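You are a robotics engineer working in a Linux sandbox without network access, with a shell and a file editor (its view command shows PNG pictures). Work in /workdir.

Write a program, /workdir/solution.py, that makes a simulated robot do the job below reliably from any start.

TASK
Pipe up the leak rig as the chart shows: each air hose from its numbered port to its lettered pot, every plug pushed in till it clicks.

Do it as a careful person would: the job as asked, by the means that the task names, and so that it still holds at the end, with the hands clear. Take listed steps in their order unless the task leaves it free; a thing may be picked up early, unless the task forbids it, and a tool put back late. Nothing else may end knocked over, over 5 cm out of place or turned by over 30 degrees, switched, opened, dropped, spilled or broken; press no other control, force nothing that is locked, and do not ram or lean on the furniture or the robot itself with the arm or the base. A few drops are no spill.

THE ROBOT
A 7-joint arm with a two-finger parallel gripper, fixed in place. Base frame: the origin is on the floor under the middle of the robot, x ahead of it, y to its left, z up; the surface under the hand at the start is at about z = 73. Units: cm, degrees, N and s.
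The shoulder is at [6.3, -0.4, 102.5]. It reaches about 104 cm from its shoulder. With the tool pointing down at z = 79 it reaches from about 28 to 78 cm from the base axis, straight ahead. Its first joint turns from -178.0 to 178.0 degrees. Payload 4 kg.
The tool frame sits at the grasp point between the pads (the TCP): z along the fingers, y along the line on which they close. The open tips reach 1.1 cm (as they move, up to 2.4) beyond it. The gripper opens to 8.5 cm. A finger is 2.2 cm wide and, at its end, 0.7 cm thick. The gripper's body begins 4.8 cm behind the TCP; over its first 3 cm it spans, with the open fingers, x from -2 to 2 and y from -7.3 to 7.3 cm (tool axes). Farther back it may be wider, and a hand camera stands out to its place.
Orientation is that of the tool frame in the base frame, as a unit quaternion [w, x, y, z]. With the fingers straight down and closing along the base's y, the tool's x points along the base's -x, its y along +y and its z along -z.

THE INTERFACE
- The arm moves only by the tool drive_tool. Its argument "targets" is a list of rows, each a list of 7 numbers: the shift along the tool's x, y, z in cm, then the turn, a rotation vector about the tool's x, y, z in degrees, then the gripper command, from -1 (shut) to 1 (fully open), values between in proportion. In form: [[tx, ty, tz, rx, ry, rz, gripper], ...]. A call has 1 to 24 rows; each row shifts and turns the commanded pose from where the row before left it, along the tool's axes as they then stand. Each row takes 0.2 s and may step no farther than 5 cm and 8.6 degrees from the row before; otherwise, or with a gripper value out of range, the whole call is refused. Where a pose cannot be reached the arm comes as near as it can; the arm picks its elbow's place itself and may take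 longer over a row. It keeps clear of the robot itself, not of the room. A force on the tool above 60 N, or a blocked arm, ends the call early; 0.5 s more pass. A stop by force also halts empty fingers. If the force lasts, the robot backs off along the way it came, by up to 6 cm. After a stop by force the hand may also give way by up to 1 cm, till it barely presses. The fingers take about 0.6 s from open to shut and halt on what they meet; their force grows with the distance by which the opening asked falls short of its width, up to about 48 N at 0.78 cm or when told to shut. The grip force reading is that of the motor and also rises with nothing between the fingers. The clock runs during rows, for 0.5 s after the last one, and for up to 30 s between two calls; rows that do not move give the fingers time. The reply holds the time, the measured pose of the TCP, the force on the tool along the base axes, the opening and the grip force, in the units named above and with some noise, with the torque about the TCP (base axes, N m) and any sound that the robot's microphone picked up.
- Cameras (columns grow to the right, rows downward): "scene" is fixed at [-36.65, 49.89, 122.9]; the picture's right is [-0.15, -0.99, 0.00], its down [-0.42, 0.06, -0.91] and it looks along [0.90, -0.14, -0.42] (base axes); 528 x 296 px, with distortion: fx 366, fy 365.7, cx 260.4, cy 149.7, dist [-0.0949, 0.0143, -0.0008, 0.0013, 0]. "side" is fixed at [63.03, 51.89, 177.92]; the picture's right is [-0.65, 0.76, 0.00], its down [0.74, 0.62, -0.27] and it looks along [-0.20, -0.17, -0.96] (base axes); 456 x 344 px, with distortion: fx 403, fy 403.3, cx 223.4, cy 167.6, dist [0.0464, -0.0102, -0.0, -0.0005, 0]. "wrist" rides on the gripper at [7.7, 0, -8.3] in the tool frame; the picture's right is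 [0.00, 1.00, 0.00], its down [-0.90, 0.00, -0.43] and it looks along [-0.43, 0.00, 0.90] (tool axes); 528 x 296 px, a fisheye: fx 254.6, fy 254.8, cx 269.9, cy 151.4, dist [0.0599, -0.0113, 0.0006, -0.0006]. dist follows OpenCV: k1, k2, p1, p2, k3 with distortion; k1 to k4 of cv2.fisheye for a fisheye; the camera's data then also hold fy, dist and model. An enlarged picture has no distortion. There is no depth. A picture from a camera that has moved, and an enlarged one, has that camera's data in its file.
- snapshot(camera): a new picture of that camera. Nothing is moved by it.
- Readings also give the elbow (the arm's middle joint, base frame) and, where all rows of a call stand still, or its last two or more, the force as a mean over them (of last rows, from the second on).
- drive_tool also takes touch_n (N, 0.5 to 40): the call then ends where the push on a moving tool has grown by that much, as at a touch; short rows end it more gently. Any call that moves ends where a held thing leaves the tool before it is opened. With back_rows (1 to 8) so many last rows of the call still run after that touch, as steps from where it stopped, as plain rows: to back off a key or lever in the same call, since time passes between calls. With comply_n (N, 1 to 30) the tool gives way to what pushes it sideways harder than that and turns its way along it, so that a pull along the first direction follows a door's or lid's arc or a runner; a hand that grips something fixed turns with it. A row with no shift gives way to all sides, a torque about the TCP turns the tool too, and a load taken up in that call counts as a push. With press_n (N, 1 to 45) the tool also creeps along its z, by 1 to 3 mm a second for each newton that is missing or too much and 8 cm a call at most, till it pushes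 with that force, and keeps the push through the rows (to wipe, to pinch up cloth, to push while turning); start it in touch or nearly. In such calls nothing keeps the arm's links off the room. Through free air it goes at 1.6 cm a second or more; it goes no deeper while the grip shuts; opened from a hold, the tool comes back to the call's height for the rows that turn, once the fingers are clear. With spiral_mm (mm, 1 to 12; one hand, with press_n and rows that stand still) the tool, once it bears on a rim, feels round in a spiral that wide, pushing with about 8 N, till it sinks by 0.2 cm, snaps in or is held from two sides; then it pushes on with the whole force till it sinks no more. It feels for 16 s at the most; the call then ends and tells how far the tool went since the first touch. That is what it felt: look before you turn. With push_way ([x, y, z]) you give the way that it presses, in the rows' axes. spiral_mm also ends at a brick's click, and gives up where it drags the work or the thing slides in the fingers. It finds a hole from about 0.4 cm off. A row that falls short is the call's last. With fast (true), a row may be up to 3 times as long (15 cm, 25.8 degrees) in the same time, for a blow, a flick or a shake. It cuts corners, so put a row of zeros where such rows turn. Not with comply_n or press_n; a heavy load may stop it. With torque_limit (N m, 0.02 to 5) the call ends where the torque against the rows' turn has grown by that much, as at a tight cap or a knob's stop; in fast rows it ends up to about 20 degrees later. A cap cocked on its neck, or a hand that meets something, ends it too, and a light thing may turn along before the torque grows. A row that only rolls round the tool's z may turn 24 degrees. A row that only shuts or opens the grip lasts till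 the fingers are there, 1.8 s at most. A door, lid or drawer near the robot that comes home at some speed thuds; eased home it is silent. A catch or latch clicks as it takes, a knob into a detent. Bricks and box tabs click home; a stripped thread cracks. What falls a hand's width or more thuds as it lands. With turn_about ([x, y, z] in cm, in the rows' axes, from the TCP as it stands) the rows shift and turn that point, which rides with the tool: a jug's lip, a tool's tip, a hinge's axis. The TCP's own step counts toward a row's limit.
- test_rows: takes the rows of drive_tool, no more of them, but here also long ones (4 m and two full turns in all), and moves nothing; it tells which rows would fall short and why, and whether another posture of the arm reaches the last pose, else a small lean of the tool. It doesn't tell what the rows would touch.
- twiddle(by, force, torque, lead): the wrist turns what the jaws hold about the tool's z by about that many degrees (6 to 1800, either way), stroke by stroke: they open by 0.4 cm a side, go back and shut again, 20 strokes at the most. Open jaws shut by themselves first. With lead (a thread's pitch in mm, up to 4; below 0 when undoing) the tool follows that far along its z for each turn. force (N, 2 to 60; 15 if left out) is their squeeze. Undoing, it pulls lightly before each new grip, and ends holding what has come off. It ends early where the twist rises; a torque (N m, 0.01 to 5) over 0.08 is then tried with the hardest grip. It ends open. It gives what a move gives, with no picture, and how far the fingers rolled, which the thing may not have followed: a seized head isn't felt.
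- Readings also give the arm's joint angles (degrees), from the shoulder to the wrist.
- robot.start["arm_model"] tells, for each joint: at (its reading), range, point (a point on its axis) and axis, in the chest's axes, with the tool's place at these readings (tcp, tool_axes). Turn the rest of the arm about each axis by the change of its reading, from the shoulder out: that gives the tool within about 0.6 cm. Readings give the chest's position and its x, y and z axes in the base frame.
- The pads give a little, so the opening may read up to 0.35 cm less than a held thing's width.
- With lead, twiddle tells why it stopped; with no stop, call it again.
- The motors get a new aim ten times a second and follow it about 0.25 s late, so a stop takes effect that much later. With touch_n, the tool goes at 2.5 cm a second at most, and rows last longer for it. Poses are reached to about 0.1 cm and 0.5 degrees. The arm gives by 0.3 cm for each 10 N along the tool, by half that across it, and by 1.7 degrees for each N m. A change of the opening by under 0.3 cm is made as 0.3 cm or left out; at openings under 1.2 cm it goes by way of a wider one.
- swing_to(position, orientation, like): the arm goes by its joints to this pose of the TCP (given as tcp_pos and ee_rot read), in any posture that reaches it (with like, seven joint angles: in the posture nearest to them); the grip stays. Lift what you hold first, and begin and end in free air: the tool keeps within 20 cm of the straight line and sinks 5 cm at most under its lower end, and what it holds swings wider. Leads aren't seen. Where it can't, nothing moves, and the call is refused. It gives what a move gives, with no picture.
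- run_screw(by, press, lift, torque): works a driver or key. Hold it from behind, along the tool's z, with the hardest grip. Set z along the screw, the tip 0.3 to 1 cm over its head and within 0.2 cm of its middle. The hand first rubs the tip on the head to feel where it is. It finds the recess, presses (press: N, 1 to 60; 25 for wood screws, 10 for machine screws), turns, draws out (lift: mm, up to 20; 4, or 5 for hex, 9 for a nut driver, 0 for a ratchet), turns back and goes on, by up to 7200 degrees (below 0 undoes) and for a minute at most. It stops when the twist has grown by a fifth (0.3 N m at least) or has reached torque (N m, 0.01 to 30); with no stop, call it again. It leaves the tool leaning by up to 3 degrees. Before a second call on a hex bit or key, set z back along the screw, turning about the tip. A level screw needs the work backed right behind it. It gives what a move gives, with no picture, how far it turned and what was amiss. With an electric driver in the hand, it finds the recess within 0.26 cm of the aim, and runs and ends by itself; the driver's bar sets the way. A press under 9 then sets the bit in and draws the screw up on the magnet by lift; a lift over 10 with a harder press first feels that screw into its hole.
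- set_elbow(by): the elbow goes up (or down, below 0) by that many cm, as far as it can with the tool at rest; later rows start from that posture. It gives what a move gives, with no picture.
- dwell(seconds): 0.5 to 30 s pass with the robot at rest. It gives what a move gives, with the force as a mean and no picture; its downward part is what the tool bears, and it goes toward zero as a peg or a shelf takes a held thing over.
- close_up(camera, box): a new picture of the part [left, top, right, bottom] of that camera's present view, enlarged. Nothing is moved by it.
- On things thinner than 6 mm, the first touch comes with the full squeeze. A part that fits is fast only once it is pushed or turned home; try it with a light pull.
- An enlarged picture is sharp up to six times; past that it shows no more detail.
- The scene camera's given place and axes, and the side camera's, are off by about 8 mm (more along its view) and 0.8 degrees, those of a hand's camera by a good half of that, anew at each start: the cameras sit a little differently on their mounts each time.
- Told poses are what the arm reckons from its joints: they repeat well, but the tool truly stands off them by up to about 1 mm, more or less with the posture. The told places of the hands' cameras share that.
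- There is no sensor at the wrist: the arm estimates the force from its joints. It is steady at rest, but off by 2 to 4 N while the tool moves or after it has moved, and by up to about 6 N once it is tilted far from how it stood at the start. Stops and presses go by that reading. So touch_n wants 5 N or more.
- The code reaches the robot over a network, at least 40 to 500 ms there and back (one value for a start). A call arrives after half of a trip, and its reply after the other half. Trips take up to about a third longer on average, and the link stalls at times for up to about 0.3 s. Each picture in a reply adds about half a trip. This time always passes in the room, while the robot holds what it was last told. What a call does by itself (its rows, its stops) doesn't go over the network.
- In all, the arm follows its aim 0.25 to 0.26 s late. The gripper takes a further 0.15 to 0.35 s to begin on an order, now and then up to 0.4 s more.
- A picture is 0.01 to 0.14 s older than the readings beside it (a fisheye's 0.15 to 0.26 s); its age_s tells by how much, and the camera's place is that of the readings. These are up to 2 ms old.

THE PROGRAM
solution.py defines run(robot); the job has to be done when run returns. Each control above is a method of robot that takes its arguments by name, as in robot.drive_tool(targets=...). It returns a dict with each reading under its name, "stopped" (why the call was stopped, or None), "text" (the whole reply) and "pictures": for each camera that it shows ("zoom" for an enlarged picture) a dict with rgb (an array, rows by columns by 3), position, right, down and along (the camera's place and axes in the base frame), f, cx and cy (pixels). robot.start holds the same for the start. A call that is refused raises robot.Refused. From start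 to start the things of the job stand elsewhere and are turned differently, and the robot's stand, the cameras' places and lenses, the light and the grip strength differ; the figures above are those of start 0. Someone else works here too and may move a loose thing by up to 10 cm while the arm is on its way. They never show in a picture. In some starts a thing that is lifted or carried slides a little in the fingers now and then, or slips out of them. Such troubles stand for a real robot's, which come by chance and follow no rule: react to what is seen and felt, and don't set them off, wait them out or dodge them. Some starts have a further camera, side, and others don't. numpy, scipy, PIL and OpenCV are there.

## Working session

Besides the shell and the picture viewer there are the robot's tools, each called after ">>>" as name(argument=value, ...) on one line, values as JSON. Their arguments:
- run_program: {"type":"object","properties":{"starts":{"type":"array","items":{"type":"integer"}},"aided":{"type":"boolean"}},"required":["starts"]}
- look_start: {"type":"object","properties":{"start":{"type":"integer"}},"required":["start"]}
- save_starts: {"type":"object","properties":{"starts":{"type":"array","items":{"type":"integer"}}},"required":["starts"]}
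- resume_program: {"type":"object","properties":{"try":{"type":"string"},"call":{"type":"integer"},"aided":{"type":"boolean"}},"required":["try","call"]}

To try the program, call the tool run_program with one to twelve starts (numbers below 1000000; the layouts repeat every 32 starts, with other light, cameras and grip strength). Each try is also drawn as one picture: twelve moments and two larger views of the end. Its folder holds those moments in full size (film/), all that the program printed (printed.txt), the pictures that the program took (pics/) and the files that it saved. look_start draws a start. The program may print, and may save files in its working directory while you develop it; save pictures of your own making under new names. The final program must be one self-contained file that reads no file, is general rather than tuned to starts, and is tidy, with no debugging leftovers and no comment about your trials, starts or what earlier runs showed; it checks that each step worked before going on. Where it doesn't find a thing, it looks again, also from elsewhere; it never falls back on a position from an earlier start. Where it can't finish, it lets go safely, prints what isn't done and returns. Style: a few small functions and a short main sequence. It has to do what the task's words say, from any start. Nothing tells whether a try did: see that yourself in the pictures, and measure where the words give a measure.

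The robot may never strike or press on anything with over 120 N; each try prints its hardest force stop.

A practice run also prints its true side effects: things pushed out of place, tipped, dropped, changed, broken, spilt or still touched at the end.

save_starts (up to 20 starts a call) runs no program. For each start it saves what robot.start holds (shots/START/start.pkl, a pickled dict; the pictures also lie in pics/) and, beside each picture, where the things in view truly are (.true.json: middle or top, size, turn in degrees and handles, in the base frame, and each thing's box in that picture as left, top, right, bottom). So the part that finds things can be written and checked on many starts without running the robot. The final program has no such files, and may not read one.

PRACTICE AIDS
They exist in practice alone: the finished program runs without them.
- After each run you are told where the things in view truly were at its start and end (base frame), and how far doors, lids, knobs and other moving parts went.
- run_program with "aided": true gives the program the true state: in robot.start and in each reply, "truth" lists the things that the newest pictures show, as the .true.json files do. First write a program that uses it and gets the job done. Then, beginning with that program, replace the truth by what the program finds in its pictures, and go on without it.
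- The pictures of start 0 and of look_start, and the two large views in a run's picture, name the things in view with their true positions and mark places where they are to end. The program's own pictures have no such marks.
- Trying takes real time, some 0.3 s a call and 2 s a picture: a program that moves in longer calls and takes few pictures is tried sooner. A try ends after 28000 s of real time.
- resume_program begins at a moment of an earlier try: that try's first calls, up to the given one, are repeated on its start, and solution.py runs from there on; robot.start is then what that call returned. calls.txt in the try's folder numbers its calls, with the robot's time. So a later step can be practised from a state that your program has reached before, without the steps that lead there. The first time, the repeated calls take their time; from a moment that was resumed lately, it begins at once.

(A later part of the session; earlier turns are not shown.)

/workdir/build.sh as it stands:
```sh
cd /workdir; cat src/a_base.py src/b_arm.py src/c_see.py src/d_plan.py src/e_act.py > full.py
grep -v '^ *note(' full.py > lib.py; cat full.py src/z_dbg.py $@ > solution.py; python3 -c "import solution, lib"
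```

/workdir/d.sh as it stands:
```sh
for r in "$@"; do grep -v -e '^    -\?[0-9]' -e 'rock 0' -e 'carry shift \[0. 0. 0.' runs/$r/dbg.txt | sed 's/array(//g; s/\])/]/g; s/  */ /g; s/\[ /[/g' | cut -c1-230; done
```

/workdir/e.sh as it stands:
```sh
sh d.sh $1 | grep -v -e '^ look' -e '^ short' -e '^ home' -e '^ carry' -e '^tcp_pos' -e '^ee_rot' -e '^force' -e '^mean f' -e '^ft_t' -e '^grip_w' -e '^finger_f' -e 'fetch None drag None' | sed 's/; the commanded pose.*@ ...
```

>>> run_program(starts=[4096,4098,4100,4102,4103,4104,4107,4108,4111,4112,4113,4115], aided=false)

```text
start 4096: the program ran to its end; ended at 1803 s after 1179 calls; force stops 0; side effects: none; picture: runs/048_start4096/film.png
truly, at the start (base frame, cm): air hose middle [21.2, 58.3, 73.3]; hose plug middle [24.6, 49.2, 73.7], turned 48.0 degrees; hose plug middle [28.2, 51.6, 73.7], turned 57.0 degrees; air hose middle [65.4, 17.0, 73.3]; hose plug middle [56.2, 20.2, 73.7], turned -134.0 degrees; hose plug middle [58.5, 23.9, 73.7], turned 91.0 degrees; air hose middle [23.5, 65.1, 73.3]; hose plug middle [29.4, 57.5, 73.7], turned 83.0 degrees; hose plug middle [32.2, 60.9, 73.7], turned -158.0 degrees; air hose middle [81.0, 27.7, 73.3]; hose plug middle [71.6, 30.0, 73.7], turned -169.0 degrees; hose plug middle [73.6, 33.9, 73.7], turned 75.0 degrees; air hose middle [30.7, 70.4, 73.3]; hose plug middle [35.8, 62.2, 73.7], turned 83.0 degrees; hose plug middle [38.9, 65.3, 73.7], turned 162.0 degrees
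truly, at the end (base frame, cm): air hose middle [42.4, 44.4, 82.6]; hose plug middle [34.0, 45.3, 78.1], turned -170.0 degrees; hose plug middle [47.3, 50.2, 80.1], turned -163.0 degrees; air hose middle [46.9, 39.7, 81.1]; hose plug middle [55.8, 41.7, 80.1], turned -34.0 degrees; hose plug middle [38.2, 41.0, 78.1], turned -148.0 degrees; air hose middle [42.2, 47.7, 84.4]; hose plug middle [43.1, 54.4, 80.1], turned -113.0 degrees; hose plug middle [42.4, 36.8, 78.1], turned -27.0 degrees; air hose middle [51.8, 38.5, 84.1]; hose plug middle [46.7, 32.5, 78.1], turned 170.0 degrees; hose plug middle [60.1, 37.5, 80.1], turned -145.0 degrees; air hose middle [50.3, 37.2, 83.1]; hose plug middle [51.6, 46.0, 80.1], turned 114.0 degrees; hose plug middle [50.9, 28.3, 78.1], turned -112.0 degrees
all ten plugs are home @ 1179
seated D25C1BA3E4 goes 13 real 2352

start 4098: the program ran to its end; ended at 1521 s after 839 calls; force stops 0; side effects: none; picture: runs/048_start4098/film.png
truly, at the start (base frame, cm): air hose middle [11.7, 47.6, 73.3]; hose plug middle [20.8, 44.3, 73.7], turned -103.0 degrees; hose plug middle [21.3, 48.6, 73.7], turned -100.0 degrees; air hose middle [64.6, 4.7, 73.3]; hose plug middle [57.1, 10.9, 73.7], turned -155.0 degrees; hose plug middle [60.6, 13.5, 73.7], turned 76.0 degrees; air hose middle [24.3, 53.1, 73.3]; hose plug middle [29.3, 44.8, 73.7], turned 145.0 degrees; hose plug middle [32.5, 47.9, 73.7], turned 130.0 degrees; air hose middle [71.1, 8.4, 73.3]; hose plug middle [65.0, 16.0, 73.7], turned 161.0 degrees; hose plug middle [68.9, 17.9, 73.7], turned 38.0 degrees; air hose middle [34.1, 64.4, 73.3]; hose plug middle [38.0, 55.5, 73.7], turned 72.0 degrees; hose plug middle [41.5, 58.1, 73.7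], turned 124.0 degrees
truly, at the end (base frame, cm): air hose middle [41.4, 41.8, 80.3]; hose plug middle [33.9, 38.2, 78.1], turned -173.0 degrees; hose plug middle [47.3, 43.2, 80.1], turned -136.0 degrees; air hose middle [46.6, 32.3, 80.9]; hose plug middle [55.8, 34.7, 80.1], turned -61.0 degrees; hose plug middle [38.2, 34.0, 78.1], turned -174.0 degrees; air hose middle [41.2, 39.0, 81.2]; hose plug middle [43.1, 47.4, 80.1], turned -34.0 degrees; hose plug middle [42.4, 29.7, 78.1], turned 8.0 degrees; air hose middle [50.8, 30.3, 84.1]; hose plug middle [60.1, 30.4, 80.1], turned -67.0 degrees; hose plug middle [46.7, 25.5, 78.1], turned -112.0 degrees; air hose middle [50.6, 33.0, 81.9]; hose plug middle [50.9, 21.3, 78.1], turned 170.0 degrees; hose plug middle [51.6, 38.9, 80.1], turned -63.0 degrees; hose chart middle [56.3, 65.5, 86.3], turned -48.0 degrees
all ten plugs are home @ 839
seated D25C1BA3E4 goes 10 real 1956

start 4100: the program ran to its end; ended at 1791 s after 1048 calls; force stops 0; side effects: none; picture: runs/048_start4100/film.png
truly, at the start (base frame, cm): air hose middle [13.0, 45.8, 73.3]; hose plug middle [18.4, 37.7, 73.7], turned 61.0 degrees; hose plug middle [21.4, 40.9, 73.7], turned 73.0 degrees; air hose middle [56.2, 0.4, 73.3]; hose plug middle [49.9, 7.8, 73.7], turned -165.0 degrees; hose plug middle [53.8, 9.9, 73.7], turned 61.0 degrees; air hose middle [16.0, 54.3, 73.3]; hose plug middle [21.9, 46.6, 73.7], turned 86.0 degrees; hose plug middle [24.7, 50.0, 73.7], turned 138.0 degrees; air hose middle [71.7, 14.3, 73.3]; hose plug middle [62.1, 15.7, 73.7], turned -163.0 degrees; hose plug middle [63.7, 19.8, 73.7], turned 81.0 degrees; air hose middle [27.0, 58.6, 73.3]; hose plug middle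 [32.4, 50.6, 73.7], turned 82.0 degrees; hose plug middle [35.4, 53.8, 73.7], turned 135.0 degrees; hose chart middle [47.5, 63.0, 86.3], turned -43.0 degrees
truly, at the end (base frame, cm): air hose middle [36.5, 37.7, 84.7]; hose plug middle [43.8, 39.6, 80.1], turned 2.0 degrees; hose plug middle [30.4, 34.6, 78.1], turned -132.0 degrees; air hose middle [42.9, 29.3, 81.2]; hose plug middle [52.3, 31.1, 80.1], turned -71.0 degrees; hose plug middle [34.7, 30.4, 78.1], turned -175.0 degrees; air hose middle [36.1, 35.3, 85.6]; hose plug middle [39.6, 43.8, 80.1], turned 10.0 degrees; hose plug middle [38.9, 26.2, 78.1], turned -47.0 degrees; air hose middle [47.3, 26.5, 84.8]; hose plug middle [56.6, 26.9, 80.1], turned 120.0 degrees; hose plug middle [43.2, 22.0, 78.1], turned 81.0 degrees; air hose middle [48.1, 26.4, 85.4]; hose plug middle [47.4, 17.7, 78.1], turned 96.0 degrees; hose plug middle [48.1, 35.4, 80.1], turned -141.0 degrees; hose chart middle [47.5, 63.0, 86.3], turned -43.0 degrees
yellow hose, socket 2: the fingers met something before they were round the plug @ 157
all ten plugs are home @ 1036
seated D25C1BA3E4 goes 14 real 2179

start 4102: the program ran to its end; ended at 1715 s after 1056 calls; force stops 0; side effects: none; picture: runs/048_start4102/film.png
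truly, at the start (base frame, cm): air hose middle [19.3, 59.8, 73.3]; hose plug middle [21.8, 50.4, 73.7], turned 43.0 degrees; hose plug middle [25.7, 52.5, 73.7], turned 55.0 degrees; air hose middle [62.5, 12.0, 73.3]; hose plug middle [53.8, 16.2, 73.7], turned -141.0 degrees; hose plug middle [56.5, 19.6, 73.7], turned 84.0 degrees; air hose middle [23.0, 68.0, 73.3]; hose plug middle [26.0, 58.8, 73.7], turned 67.0 degrees; hose plug middle [29.8, 61.1, 73.7], turned 119.0 degrees; air hose middle [77.4, 24.6, 73.3]; hose plug middle [70.8, 31.7, 73.7], turned 158.0 degrees; hose plug middle [74.6, 33.9, 73.7], turned 42.0 degrees; air hose middle [31.5, 69.5, 73.3]; hose plug middle [37.7, 62.1, 73.7], turned 89.0 degrees; hose plug middle [40.4, 65.7, 73.7], turned 142.0 degrees; cell cover middle [83.4, -8.5, 74.9], turned -45.0 degrees
truly, at the end (base frame, cm): air hose middle [41.6, 43.9, 82.8]; hose plug middle [33.9, 45.3, 78.1], turned -171.0 degrees; hose plug middle [47.3, 50.2, 80.1], turned -103.0 degrees; air hose middle [46.8, 38.7, 81.3]; hose plug middle [55.8, 41.7, 80.1], turned -50.0 degrees; hose plug middle [38.2, 41.0, 78.1], turned -162.0 degrees; air hose middle [41.4, 45.9, 82.7]; hose plug middle [43.1, 54.4, 80.1], turned -161.0 degrees; hose plug middle [42.4, 36.8, 78.1], turned -4.0 degrees; air hose middle [52.5, 37.3, 85.9]; hose plug middle [60.1, 37.5, 80.1], turned 64.0 degrees; hose plug middle [46.7, 32.6, 78.1], turned 10.0 degrees; air hose middle [49.7, 37.8, 80.7]; hose plug middle [50.9, 28.3, 78.1], turned -119.0 degrees; hose plug middle [51.6, 46.0, 80.1], turned -161.0 degrees; hose chart middle [58.0, 71.0, 86.3], turned -48.0 degrees
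black hose, socket C: the fingers closed to 0.0 cm instead of 1.5 @ 372
all ten plugs are home @ 1056
seated D25C1BA3E4 goes 13 real 2174

start 4103: the program ran to its end; ended at 2083 s after 1193 calls; force stops 0; side effects: none; picture: runs/048_start4103/film.png
truly, at the start (base frame, cm): air hose middle [3.9, 62.9, 73.3]; hose plug middle [10.3, 55.6, 73.7], turned 69.0 degrees; hose plug middle [12.8, 59.2, 73.7], turned 81.0 degrees; air hose middle [56.4, 17.8, 73.3]; hose plug middle [48.7, 23.7, 73.7], turned -152.0 degrees; hose plug middle [52.1, 26.5, 73.7], turned 73.0 degrees; air hose middle [13.7, 69.4, 73.3]; hose plug middle [18.0, 60.8, 73.7], turned 75.0 degrees; hose plug middle [21.4, 63.5, 73.7], turned 127.0 degrees; air hose middle [63.3, 25.1, 73.3]; hose plug middle [56.5, 32.0, 73.7], turned 159.0 degrees; hose plug middle [60.2, 34.3, 73.7], turned 44.0 degrees; air hose middle [19.9, 73.9, 73.3]; hose plug middle [25.1, 65.8, 73.7], turned 81.0 degrees; hose plug middle [28.2, 68.9, 73.7], turned 134.0 degrees
truly, at the end (base frame, cm): air hose middle [31.0, 48.2, 83.3]; hose plug middle [23.3, 48.8, 78.1], turned -147.0 degrees; hose plug middle [36.8, 53.7, 80.1], turned 51.0 degrees; air hose middle [36.4, 42.9, 80.9]; hose plug middle [45.2, 45.2, 80.1], turned -36.0 degrees; hose plug middle [27.6, 44.5, 78.1], turned -142.0 degrees; air hose middle [33.6, 48.3, 82.2]; hose plug middle [32.6, 58.0, 80.2], turned -162.0 degrees; hose plug middle [31.8, 40.3, 78.1], turned -37.0 degrees; air hose middle [40.4, 38.1, 82.2]; hose plug middle [49.5, 41.0, 80.1], turned 156.0 degrees; hose plug middle [36.1, 36.1, 78.1], turned -34.0 degrees; air hose middle [41.2, 40.6, 84.4]; hose plug middle [40.3, 31.9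, 78.1], turned 101.0 degrees; hose plug middle [41.0, 49.5, 80.1], turned -125.0 degrees; hose chart middle [48.4, 70.6, 86.3], turned -37.0 degrees
black hose, socket C: a swing was stopped: the held thing left the tool; the commanded pose is now the measured one @ 421
black hose, socket C: the fingers closed to 0.0 cm instead of 0.44 @ 445
all ten plugs are home @ 1193
seated D25C1BA3E4 goes 14 real 2650

start 4104: the program ran to its end; ended at 1968 s after 1154 calls; force stops 0; side effects: none; picture: runs/048_start4104/film.png
truly, at the start (base frame, cm): air hose middle [15.5, 62.5, 73.3]; hose plug middle [23.3, 56.7, 73.7], turned 81.0 degrees; hose plug middle [25.1, 60.7, 73.7], turned 93.0 degrees; air hose middle [61.8, 15.2, 73.3]; hose plug middle [53.7, 20.6, 73.7], turned -149.0 degrees; hose plug middle [56.9, 23.6, 73.7], turned 76.0 degrees; air hose middle [22.2, 74.4, 73.3]; hose plug middle [27.7, 66.4, 73.7], turned 83.0 degrees; hose plug middle [30.7, 69.6, 73.7], turned 136.0 degrees; air hose middle [75.5, 25.9, 73.3]; hose plug middle [68.1, 32.2, 73.7], turned 165.0 degrees; hose plug middle [71.6, 34.8, 73.7], turned 49.0 degrees; air hose middle [30.5, 78.8, 73.3]; hose plug middle [36.0, 70.8, 73.7], turned 83.0 degrees; hose plug middle [39.0, 74.0, 73.7], turned 136.0 degrees
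truly, at the end (base frame, cm): air hose middle [39.2, 57.6, 83.3]; hose plug middle [33.9, 52.3, 78.1], turned -43.0 degrees; hose plug middle [47.4, 57.3, 80.1], turned -178.0 degrees; air hose middle [47.1, 46.0, 81.1]; hose plug middle [55.8, 48.8, 80.1], turned -29.0 degrees; hose plug middle [38.2, 48.1, 78.1], turned -129.0 degrees; air hose middle [42.0, 53.2, 82.7]; hose plug middle [43.1, 61.5, 80.1], turned -153.0 degrees; hose plug middle [42.4, 43.9, 78.1], turned -91.0 degrees; air hose middle [53.2, 42.6, 86.2]; hose plug middle [60.1, 44.6, 80.1], turned 62.0 degrees; hose plug middle [46.7, 39.6, 78.1], turned 57.0 degrees; air hose middle [50.2, 44.8, 80.8]; hose plug middle [50.9, 35.4, 78.1], turned -166.0 degrees; hose plug middle [51.6, 53.0, 80.1], turned -158.0 degrees; hose chart middle [63.5, 77.4, 86.3], turned -57.0 degrees
red hose, socket B: the plug did not get past the socket's mouth @ 580
all ten plugs are home @ 1154
seated D25C1BA3E4 goes 15 real 2639

start 4107: the program ran to its end; ended at 2138 s after 1010 calls; force stops 0; side effects: none; picture: runs/048_start4107/film.png
truly, at the start (base frame, cm): air hose middle [19.9, 56.2, 73.3]; hose plug middle [28.5, 51.8, 73.7], turned 91.0 degrees; hose plug middle [29.6, 56.1, 73.7], turned 103.0 degrees; air hose middle [66.2, 12.3, 73.3]; hose plug middle [60.1, 20.0, 73.7], turned -167.0 degrees; hose plug middle [64.1, 21.9, 73.7], turned 54.0 degrees; air hose middle [26.4, 72.7, 73.3]; hose plug middle [29.7, 63.6, 73.7], turned 69.0 degrees; hose plug middle [33.4, 66.0, 73.7], turned 121.0 degrees; air hose middle [69.7, 21.8, 73.3]; hose plug middle [65.3, 30.4, 73.7], turned 150.0 degrees; hose plug middle [69.5, 31.5, 73.7], turned 27.0 degrees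; air hose middle [34.1, 75.9, 73.3]; hose plug middle [37.8, 67.0, 73.7], turned 71.0 degrees; hose plug middle [41.4, 69.6, 73.7], turned 124.0 degrees
truly, at the end (base frame, cm): air hose middle [41.8, 55.1, 82.7]; hose plug middle [37.5, 48.8, 78.1], turned -50.0 degrees; hose plug middle [50.9, 53.7, 80.1], turned 1.0 degrees; air hose middle [50.6, 42.6, 81.0]; hose plug middle [59.4, 45.3, 80.1], turned -32.0 degrees; hose plug middle [41.7, 44.6, 78.1], turned -118.0 degrees; air hose middle [45.9, 49.7, 83.1]; hose plug middle [46.7, 58.0, 80.1], turned -171.0 degrees; hose plug middle [46.0, 40.3, 78.1], turned -90.0 degrees; air hose middle [59.3, 35.8, 82.0]; hose plug middle [50.2, 36.1, 78.1], turned 123.0 degrees; hose plug middle [63.6, 41.0, 80.1], turned -38.0 degrees; air hose middle [53.9, 41.3, 80.7]; hose plug middle [54.4, 31.8, 78.1], turned -160.0 degrees; hose plug middle [55.2, 49.5, 80.1], turned -145.0 degrees; hose chart middle [61.0, 74.7, 86.3], turned -30.0 degrees
all ten plugs are home @ 1010
seated D25C1BA3E4 goes 14 real 2596

start 4108: the program ran to its end; ended at 1571 s after 855 calls; force stops 0; side effects: none; picture: runs/048_start4108/film.png
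truly, at the start (base frame, cm): air hose middle [9.5, 55.3, 73.3]; hose plug middle [11.4, 45.8, 73.7], turned 39.0 degrees; hose plug middle [15.4, 47.6, 73.7], turned 51.0 degrees; air hose middle [56.8, 9.1, 73.3]; hose plug middle [48.4, 13.9, 73.7], turned -145.0 degrees; hose plug middle [51.4, 17.2, 73.7], turned 80.0 degrees; air hose middle [14.5, 61.7, 73.3]; hose plug middle [19.7, 53.5, 73.7], turned 81.0 degrees; hose plug middle [22.8, 56.6, 73.7], turned 134.0 degrees; air hose middle [69.3, 25.7, 73.3]; hose plug middle [60.3, 29.3, 73.7], turned -177.0 degrees; hose plug middle [62.9, 32.9, 73.7], turned 67.0 degrees; air hose middle [21.2, 64.7, 73.3]; hose plug middle [27.4, 57.2, 73.7], turned 88.0 degrees; hose plug middle [30.0, 60.7, 73.7], turned 141.0 degrees
truly, at the end (base frame, cm): air hose middle [31.9, 39.9, 83.1]; hose plug middle [36.8, 46.7, 80.1], turned 107.0 degrees; hose plug middle [23.3, 41.7, 78.1], turned -178.0 degrees; air hose middle [36.0, 36.2, 81.1]; hose plug middle [45.2, 38.2, 80.1], turned -64.0 degrees; hose plug middle [27.6, 37.5, 78.1], turned -175.0 degrees; air hose middle [30.8, 42.4, 82.4]; hose plug middle [32.5, 50.9, 80.1], turned -146.0 degrees; hose plug middle [31.8, 33.3, 78.1], turned 6.0 degrees; air hose middle [43.4, 29.4, 82.6]; hose plug middle [49.5, 33.9, 80.1], turned 79.0 degrees; hose plug middle [36.1, 29.0, 78.1], turned -83.0 degrees; air hose middle [38.8, 33.9, 84.6]; hose plug middle [40.3, 24.8, 78.1], turned 110.0 degrees; hose plug middle [41.0, 42.4, 80.1], turned -96.0 degrees; hose chart middle [44.1, 68.3, 86.3], turned -46.0 degrees
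all ten plugs are home @ 851
seated D25C1BA3E4 goes 11 real 1908

start 4111: the program ran to its end; ended at 1593 s after 975 calls; force stops 0; side effects: none; picture: runs/048_start4111/film.png
truly, at the start (base frame, cm): air hose middle [10.1, 53.6, 73.3]; hose plug middle [16.8, 46.5, 73.7], turned 71.0 degrees; hose plug middle [19.2, 50.2, 73.7], turned 83.0 degrees; air hose middle [60.1, 16.5, 73.5]; hose plug middle [50.4, 17.8, 73.7], turned -109.0 degrees; hose plug middle [51.9, 21.7, 73.7], turned -112.0 degrees; air hose middle [15.6, 59.9, 73.3]; hose plug middle [23.5, 54.3, 73.7], turned 103.0 degrees; hose plug middle [25.2, 58.4, 73.7], turned 156.0 degrees; air hose middle [65.7, 19.5, 73.4]; hose plug middle [58.8, 26.3, 73.8], turned -108.0 degrees; hose plug middle [62.5, 28.8, 73.7], turned -150.0 degrees; air hose middle [24.5, 73.0, 73.3]; hose plug middle [28.7, 64.2, 73.7], turned 74.0 degrees; hose plug middle [32.1, 66.9, 73.7], turned 126.0 degrees
truly, at the end (base frame, cm): air hose middle [32.5, 50.2, 81.4]; hose plug middle [26.9, 45.3, 78.1], turned -41.0 degrees; hose plug middle [40.3, 50.2, 80.1], turned 171.0 degrees; air hose middle [39.8, 38.8, 81.4]; hose plug middle [48.7, 41.7, 80.1], turned -60.0 degrees; hose plug middle [31.1, 41.0, 78.1], turned 143.0 degrees; air hose middle [32.0, 46.0, 83.7]; hose plug middle [36.0, 54.4, 80.1], turned -30.0 degrees; hose plug middle [35.3, 36.8, 78.1], turned -24.0 degrees; air hose middle [46.9, 31.5, 83.1]; hose plug middle [39.6, 32.5, 78.1], turned 64.0 degrees; hose plug middle [53.0, 37.5, 80.1], turned -80.0 degrees; air hose middle [45.1, 36.9, 87.2]; hose plug middle [43.8, 28.3, 78.1], turned -71.0 degrees; hose plug middle [44.5, 46.0, 80.1],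 turned -57.0 degrees; hose chart middle [55.5, 70.4, 86.3], turned -33.0 degrees
all ten plugs are home @ 975
seated D25C1BA3E4 goes 13 real 2165

start 4112: the program ran to its end; ended at 2472 s after 1503 calls; force stops 1, the hardest at 60 N; side effects: none; picture: runs/048_start4112/film.png
truly, at the start (base frame, cm): air hose middle [13.4, 63.8, 73.3]; hose plug middle [17.0, 54.8, 73.7], turned 49.0 degrees; hose plug middle [20.6, 57.3, 73.7], turned 62.0 degrees; air hose middle [55.1, 19.6, 73.3]; hose plug middle [45.8, 22.6, 73.7], turned -132.0 degrees; hose plug middle [48.1, 26.4, 73.7], turned 111.0 degrees; air hose middle [18.6, 71.3, 73.3]; hose plug middle [21.7, 62.6, 73.7], turned 46.0 degrees; hose plug middle [25.7, 64.4, 73.7], turned -179.0 degrees; air hose middle [64.4, 22.0, 73.7]; hose plug middle [60.6, 30.7, 73.7], turned -149.0 degrees; hose plug middle [64.3, 30.9, 73.9], turned -158.0 degrees; air hose middle [18.1, 79.3, 73.3]; hose plug middle [22.8, 70.9, 73.7], turned 60.0 degrees; hose plug middle [26.1, 73.8, 73.7], turned 130.0 degrees
truly, at the end (base frame, cm): air hose middle [35.6, 51.7, 81.7]; hose plug middle [26.9, 52.3, 78.1], turned -163.0 degrees; hose plug middle [40.3, 57.3, 80.1], turned -122.0 degrees; air hose middle [40.0, 45.8, 81.7]; hose plug middle [48.8, 48.8, 80.1], turned -36.0 degrees; hose plug middle [31.1, 48.1, 78.1], turned -137.0 degrees; air hose middle [34.3, 52.9, 82.6]; hose plug middle [35.3, 43.9, 78.1], turned -157.0 degrees; hose plug middle [36.0, 61.5, 80.1], turned 147.0 degrees; air hose middle [45.1, 40.5, 81.6]; hose plug middle [53.0, 44.6, 80.2], turned -15.0 degrees; hose plug middle [39.6, 39.6, 78.1], turned 144.0 degrees; air hose middle [48.8,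 44.1, 84.0]; hose plug middle [44.6, 53.0, 80.1], turned 131.0 degrees; hose plug middle [43.9, 35.4, 78.1], turned 80.0 degrees; hose chart middle [50.2, 73.7, 86.3], turned -46.0 degrees
red hose, socket B: a swing was stopped: the held thing left the tool; the commanded pose is now the measured one @ 586
blue hose, socket E: the plug did not click @ 1065
blue hose, socket 4: the hose caught on something @ 1137
blue hose, socket 4: the fingers met something before they were round the plug @ 1172
blue hose, socket 4: the hose caught on something @ 1217
blue hose, socket 4: the hose caught on something @ 1355
all ten plugs are home @ 1503
seated D25C1BA3E4 goes 19 real 3147

start 4113: the program ran to its end; ended at 2002 s after 1150 calls; force stops 0; side effects: none; picture: runs/048_start4113/film.png
truly, at the start (base frame, cm): air hose middle [5.0, 50.0, 73.3]; hose plug middle [13.1, 44.6, 73.7], turned 84.0 degrees; hose plug middle [14.7, 48.7, 73.7], turned 96.0 degrees; air hose middle [58.8, 3.2, 73.3]; hose plug middle [52.2, 10.4, 73.7], turned -163.0 degrees; hose plug middle [56.0, 12.5, 73.7], turned 63.0 degrees; air hose middle [17.1, 56.9, 73.3]; hose plug middle [21.6, 48.3, 73.7], turned 76.0 degrees; hose plug middle [24.9, 51.2, 73.7], turned 129.0 degrees; air hose middle [66.8, 15.7, 73.3]; hose plug middle [59.3, 21.9, 73.7], turned 165.0 degrees; hose plug middle [62.8, 24.6, 73.7], turned 50.0 degrees; air hose middle [32.6, 65.8, 73.3]; hose plug middle [34.2, 56.3, 73.7], turned 58.0 degrees; hose plug middle [38.2, 57.9, 73.7], turned 110.0 degrees; hose chart middle [53.7, 63.6, 86.3], turned -47.0 degrees
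truly, at the end (base frame, cm): air hose middle [35.5, 36.6, 81.9]; hose plug middle [40.3, 43.1, 80.1], turned 96.0 degrees; hose plug middle [26.9, 38.2, 78.1], turned -171.0 degrees; air hose middle [39.6, 32.2, 81.2]; hose plug middle [48.8, 34.7, 80.1], turned -65.0 degrees; hose plug middle [31.1, 34.0, 78.1], turned -162.0 degrees; air hose middle [35.5, 38.9, 80.1]; hose plug middle [36.0, 47.4, 80.1], turned -28.0 degrees; hose plug middle [35.4, 29.7, 78.1], turned 54.0 degrees; air hose middle [48.3, 24.9, 84.7]; hose plug middle [39.6, 25.5, 78.1], turned 24.0 degrees; hose plug middle [53.0, 30.4, 80.1], turned 54.0 degrees; air hose middle [42.8, 30.2, 86.2]; hose plug middle [43.8, 21.2, 78.1], turned 155.0 degrees; hose plug middle [44.5, 38.9, 80.1], turned -81.0 degrees; hose chart middle [53.7, 63.6, 86.3], turned -47.0 degrees
red hose, socket B: a swing was stopped: the held thing left the tool; the commanded pose is now the measured one @ 546
blue hose, socket E: the fingers met something before they were round the plug @ 797
blue hose, socket E: the fingers met something before they were round the plug @ 820
blue hose, socket E: the hose could not be lifted @ 891
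all ten plugs are home @ 1141
seated D25C1BA3E4 goes 19 real 2426

start 4115: the program ran to its end; ended at 1525 s after 885 calls; force stops 0; side effects: none; picture: runs/048_start4115/film.png
truly, at the start (base frame, cm): air hose middle [8.3, 49.8, 73.3]; hose plug middle [13.4, 41.6, 73.7], turned 59.0 degrees; hose plug middle [16.5, 44.7, 73.7], turned 71.0 degrees; air hose middle [54.1, 6.5, 73.3]; hose plug middle [45.8, 11.6, 73.7], turned -147.0 degrees; hose plug middle [48.9, 14.7, 73.7], turned 78.0 degrees; air hose middle [16.6, 60.6, 73.3]; hose plug middle [20.7, 51.9, 73.7], turned 73.0 degrees; hose plug middle [24.2, 54.6, 73.7], turned 126.0 degrees; air hose middle [67.7, 17.6, 73.3]; hose plug middle [59.0, 21.9, 73.7], turned 178.0 degrees; hose plug middle [61.8, 25.3, 73.7], turned 63.0 degrees; air hose middle [22.9, 63.0, 73.3]; hose plug middle [28.7, 55.3, 73.7], turned 85.0 degrees; hose plug middle [31.5, 58.6, 73.7], turned 138.0 degrees
truly, at the end (base frame, cm): air hose middle [35.1, 38.3, 81.6]; hose plug middle [40.3, 43.1, 80.1], turned 48.0 degrees; hose plug middle [26.9, 38.2, 78.1], turned 50.0 degrees; air hose middle [39.4, 33.4, 81.2]; hose plug middle [48.8, 34.7, 80.1], turned -57.0 degrees; hose plug middle [31.1, 33.9, 78.1], turned -164.0 degrees; air hose middle [34.7, 37.5, 82.1]; hose plug middle [36.1, 47.4, 80.1], turned 130.0 degrees; hose plug middle [35.3, 29.7, 78.1], turned -78.0 degrees; air hose middle [43.8, 27.3, 82.0]; hose plug middle [53.0, 30.4, 80.1], turned 143.0 degrees; hose plug middle [39.6, 25.5, 78.1], turned -21.0 degrees; air hose middle [42.4, 30.5, 84.0]; hose plug middle [43.8, 21.2, 78.1], turned 150.0 degrees; hose plug middle [44.5, 38.9, 80.1], turned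 -100.0 degrees; hose chart middle [50.6, 59.1, 86.3], turned -50.0 degrees
all ten plugs are home @ 857
seated D25C1BA3E4 goes 10 real 1891
```

```bash
cd /workdir && ls && sh build.sh && wc -l lib.py && awk 'length>120' lib.py | wc -l && grep -n "note(" lib.py | head; grep -n "open(\|pickle\|truth" lib.py | head
```

```text
allpics.py
ax.py
blk.py
build.sh
cal1.py
chk_aside.py
chk_cal.py
chk_chart.py
chk_col.py
chk_edge.py
chk_lean.py
chk_over.py
chk_pinch.py
chk_plan.py
chk_plug.py
chk_stage.py
chk_t2.py
chk_trail.py
close.pkl
d.sh
dbg7.py
dbg7b.py
dbgc.py
dbgp.py
dev.py
e.sh
e1.py
e2.py
e3.py
e4.py
e5.py
e6.py
e7.py
ed.py
feas.py
feas2.py
full.py
g1.py
g2.py
geo.py
hz.py
k1.py
kin.py
land.py
land2.py
lg.py
lib.py
lib0.py
lib1.py
m2.py
mkres.py
mont.py
old
over3.py
pics
pipe.py
probes.py
pushes.py
runs
seatpics.py
shape.py
shape2.py
shots
show.py
snaps.py
solution.py
src
start0
stg.py
sv.py
t1.py
t10.py
t11.py
t12.py
t2.py
t3.py
t5.py
t6.py
t7.py
t8.py
t9.py
tcarry.py
tcarry2.py
tplan.py
track.py
twist.py
v
v1.py
zhist.py
1566 lib.py
0
```

```bash
cd /workdir && sh e.sh 048_start4112 | cut -c1-220 | head -120
```

```text
rig [35.27 43.92 73.1 -45.29 -0.01 0.08 0.04 -0.24 -0.27 0.11] 68 0.01386656002199662 0.15174565413547078
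== state 0 call 70 t=146 real=130
yellow D [([21.38, -3.21, 0.66], [-0.97, -0.22, 0.01], 1.0), ([22.43, -7.5 , 0.63], [-0.97, -0.24, 0.01], 1.0)] (42, 3.4, 0.0, [0.7, -0.7], 1.0, 2.8, [9., 69., 0., 66., -29., 87., 152.])
 lean [-1. -0.09 0. ] far end [25.11 2.1 0.75] aside 0.0 [68. 66. 0. 43. 40. 87. 64.] 1.2
 circle
 heard snap @ 155
== state 1 call 163 t=286 real=317
yellow 2 [([17.57, 10.05, 1.18], [0.51, -0.77, -0.38], 1.0)] (58, 3.4, 0.12, [0.2, -1. ], 1.0, 6.0, [39., 70., 0., 40., 1., 83., -138.])
 lean [-0.96 -0.26 0. ] far end [6. 13. 6.05] aside 0.0 [89. 65. 0. 64. 48. 89. 42.] 1.4
 heard snap @ 241
== state 2 call 262 t=442 real=506
black 5 [([-27.83, 14.52, 0.71], [1. , -0.04, -0. ], 0.96), ([-28.04, 10.12, 0.73], [1. , -0.05, 0.01], 0.93)] None
 fetch (-105, 3.4, 0.12, [0.3, -1. ], 1.0, 2.0, [71., 70., -0., 40., -12., 57., 68.]) drag None
 lay at [36. -3. 0.75] [0.97 -0.25 0. ] 3.8889600730769827 [19.88 51.01 19.19 78.44 -31.67 62.13 130.73]
== state 3 call 310 t=522 real=619
black 5 [([36.27, -3.77, 0.8 ], [0.54, 0.84, 0.01], 0.98)] (50, 3.4, -0.01, [0.7, -0.8], 1.0, 3.2, [5., 51., -20., 129., -22., -42., 22.])
 lean [-0.9 -0.43 0. ] far end [33.8 2.98 0.75] aside 0.0 [73. 47. 0. 104. 66. 57. 35.] 1.5
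 circle
 circle
 heard snap @ 372
== state 4 call 379 t=624 real=775
black C [([31.91, 1.04, 0.62], [0.84, 0.54, -0.01], 0.98)] (42, 3.4, -0.01, [0.7, -0.7], 1.0, 1.9, [56., 55., 18., 117., -60., -30., 1.])
 lean [-0.82 -0.58 0. ] far end [12. -0. 4.05] aside 0.0 [84. 55. 18. 73. 37. 54. 74.] 1.4
 heard snap @ 437
== state 5 call 457 t=749 real=922
red 1 [([-19.93, -0.98, 0.85], [0.99, -0.17, -0.01], 1.0), ([-20.69, -5.31, 0.85], [0.99, -0.17, -0.01], 1.0)] (58, 3.4, 0.0, [0.5, -0.9], 1.0, 3.8, [89., 74., 0., 39., 18., 94., -147.])
 lean [-0.42 -0.91 0. ] far end [-31.11 10.9 0.75] aside 0.0 [98. 50. 0. 110. 90. 57. 24.] 1.5
 heard snap @ 550
== state 6 call 557 t=895 real=1143
red B [([-16.99, 2.43, 1.08], [-0.92, 0.12, -0.38], 1.0)] (58, 3.4, -0.0, [0.2, -1. ], 1.0, 4.6, [57., 55., -18., 76., 10., 45., 53.])
 lean [-0.9 -0.43 0. ] far end [-12. 0. 4.05] aside 0.0 [83. 70. 0. 47. 56. 86. 60.] 3.0
 !! swing_to the held thing left the tool @ 585
 heard thud @ 585
TROUBLE red hose, socket B: a swing was stopped: the held thing left the tool; the commanded pose is now the measured one
== state 7 call 591 t=949 real=1205
red B [([-16.5 , 0.87, 3.21], [-0.89, 0.03, -0.45], 0.95)] (50, 3.4, -0.0, [0.2, -1. ], 1.0, 3.4, [65., 50., -0., 81., -17., 45., 80.])
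 lean [-0.96 -0.26 0. ] far end [-12. 0. 4.05] aside 0.0 [84. 75. 15. 29. 33. 93. 70.] 3.1
 heard snap @ 647
== state 8 call 669 t=1065 real=1351
green A [([-22.92, 3.5 , 0.87], [0.93, -0.37, -0.01], 0.97), ([-21.35, 7.63, 0.88], [0.93, -0.36, 0. ], 0.96)] None
 fetch (-90, 3.4, -0.0, [-0., -1.], 1.0, 0.8, [73., 67., -0., 46., -0., 67., 41.]) drag None
 lay at [33. 9. 0.75] [0.7 0.71 0. ] 4.31352157639032 [17.62 60.37 -17.22 56.46 16.62 65.01 146.53]
 !! drive_tool stopped in row 3: the force on the tool changed by as much as was asked @ 711
== state 9 call 716 t=1142 real=1464
green A [([31.56, 1.55, 0.91], [0.09, 0.99, -0.08], 0.95)] (35, 3.4, -0.01, [0.8, -0.6], 1.0, 2.5, [-3., 57., -18., 126., 20., -45., 18.])
 lean [0.09 -1. 0. ] far end [-34. 12.89 0.75] aside 0.0 [56. 44. -22. 94. 73. 26. 99.] 1.4
 heard snap @ 777
== state 10 call 787 t=1250 real=1617
green 3 [([-17.93, 18. , 1.08], [-0.96, -0.08, -0.27], 0.96)] (66, 3.4, 0.12, [0.1, -1. ], 1.0, 7.2, [64., 72., -0., 34., -7., 66., 81.])
 lean [0.71 -0.7 0. ] far end [-12. 13. 6.05] aside -3.000000000000002 [23. 54. 0. 134. -116. 70. 8.] 3.1
 circle
 heard snap @ 842
== state 11 call 862 t=1372 real=1782
blue E [([27.6 , 8.04, 0.91], [-0.98, 0.22, 0. ], 1.0), ([29.38, 11.5 , 1.05], [-0.62, 0.78, 0.11], 1.0)] (35, 2.6, 0.12, [0.8, -0.6], 1.0, 2.8, [5., 78., 0., 46., -50., 86., 139.])
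 lean [1. 0.09 0. ] far end [31.11 2.1 0.75] aside 0.0 [27. 68. 0. 34. -33. 93. -64.] 3.8
 !! out of reach [21.5, 91.8, 51.7, 2.3, -107.1, 113.7, -70.8]
 !! out of reach [21.4, 92.3, 44.2, 1.9, -99.4, 113.2, -70.7]
 !! out of reach [21.7, 92.2, 44.1, 3.1, -99.2, 113.4, -69.7]
 !! out of reach [21.5, 92.4, 44.1, 2.0, -99.0, 113.4, -70.2]
 rock 5
 !! out of reach [21.1, 92.9, 43.4, 2.0, -99.5, 113.4, -70.0]
 !! out of reach [20.8, 93.3, 42.9, 1.9, -99.9, 113.4, -70.2]
 rock -5
 rock 10
 !! out of reach [21.4, 92.7, 47.6, 2.1, -103.3, 113.6, -70.4]
 rock -10
 !! out of reach [21.1, 92.8, 46.5, 1.8, -101.6, 113.3, -70.4]
 circle
 circle
 circle
 !! out of reach [22.3, 93.7, 88.9, 2.0, -144.6, 113.8, -70.6]
 circle
 !! out of reach [22.2, 93.7, 89.0, 1.8, -144.7, 113.7, -70.7]
 play 0.05
TROUBLE blue hose, socket E: the plug did not click
== state 12 call 1070 t=1656 real=2224
 standing [-0.17 0.13 0.19] [0.09 -0.04 -1. ] 0.38
blue E [([11.83, 13.13, 7.84], [0.09, -0.04, -1. ], 0.38)] (35, 3.4, 0.02, [-0., -1.], 0.9, 3.3, [29., 59., 0., 58., -32., 69., -74.])
 !! drive_tool stopped in row 3: the force on the tool passed its limit at 60 N (the readings are from after the stop) @ 1107
 heard snap @ 1107
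== state 13 call 1112 t=1729 real=2320
blue 4 [([15.36, 11.79, 1.9 ], [0.8 , 0.44, -0.41], 0.97)] None
 fetch None drag (110, 3.4, -0.51, [-0., -1.], 0.4, 5.2, [17., 71., 0., 65., -61., 82., -8.])
 lay at [26.81 6.95 0.75] [0.93 -0.38 0. ] 3.190007023349214 [27.68 55.71 18.08 69.58 -39.22 64.38 -64.4 ]
TROUBLE blue hose, socket 4: the hose caught on something
== state 14 call 1150 t=1796 real=2408
blue 4 [([14.53, 11.29, 2.28], [0.67, 0.48, -0.56], 0.56)] None
 fetch None drag (110, 2.6, -0.47, [-0.9, -0.4], 0.9, 6.3, [16., 73., 0., 66., -65., 84., -9.])
 !! drive_tool stopped in row 2: the force on the tool changed by as much as was asked @ 1172
TROUBLE blue hose, socket 4: the fingers met something before they were round the plug
== state 15 call 1177 t=1857 real=2479
blue 4 [] None
 fetch None drag (-90, 3.4, -0.12, [0.5, -0.9], 1.0, -0.3, [61., 33., 27., 109., -63., 25., 58.])
 lay at [26.81 6.95 0.75] [0.93 -0.38 0. ] 3.344479783584464 [38.05 55.12 18.17 68.18 -17.32 59.26 94.12]
TROUBLE blue hose, socket 4: the hose caught on something
== state 16 call 1233 t=1966 real=2619
blue 4 [] None
 fetch None drag (-70, 3.4, -0.01, [-0.3, -1. ], 1.0, -0.3, [45., 55., 0., 53., 2., 89., 9.])
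 lay at [26.81 6.95 0.75] [0.99 0.14 0. ] 3.0730896621290955 [39.6 51.8 -0. 77.65 26.22 49. 85.78]
TROUBLE blue hose, socket 4: the hose caught on something
== state 17 call 1372 t=2240 real=2865
blue 4 [([4.26, 9.54, 1.97], [-0.59, 0.75, -0.31], 0.55)] None
 fetch (75, 2.0, 0.58, [-0.1, -1. ], 0.8, 24.3, [68., 54., 0., 90., 58., 42., -21.]) drag (-90, 2.6, -0.23, [0.3, -1. ], 1.0, 2.3, [67., 55., 18., 72., 4., 63., -157.])
 lay at [26.81 6.95 0.75] [0.39 -0.92 0. ] 2.2329138881900406 [29.3 54.44 -0. 67.02 -0. 58.54 38.19]
== state 18 call 1412 t=2318 real=2977
blue 4 [([30.08, 0.88, 1.08], [0.71, -0.58, -0.4 ], 0.81)] (35, 3.4, 0.01, [0.5, -0.9], 1.0, 3.6, [39., 65., 0., 60., 27., 76., -135.])
 lean [-0.96 -0.26 0. ] far end [12. 13. 6.05] aside 0.0 [59. 48. -20. 89. 54. 68. 44.] -0.0
 heard snap @ 1469
TROUBLE all ten plugs are home
```

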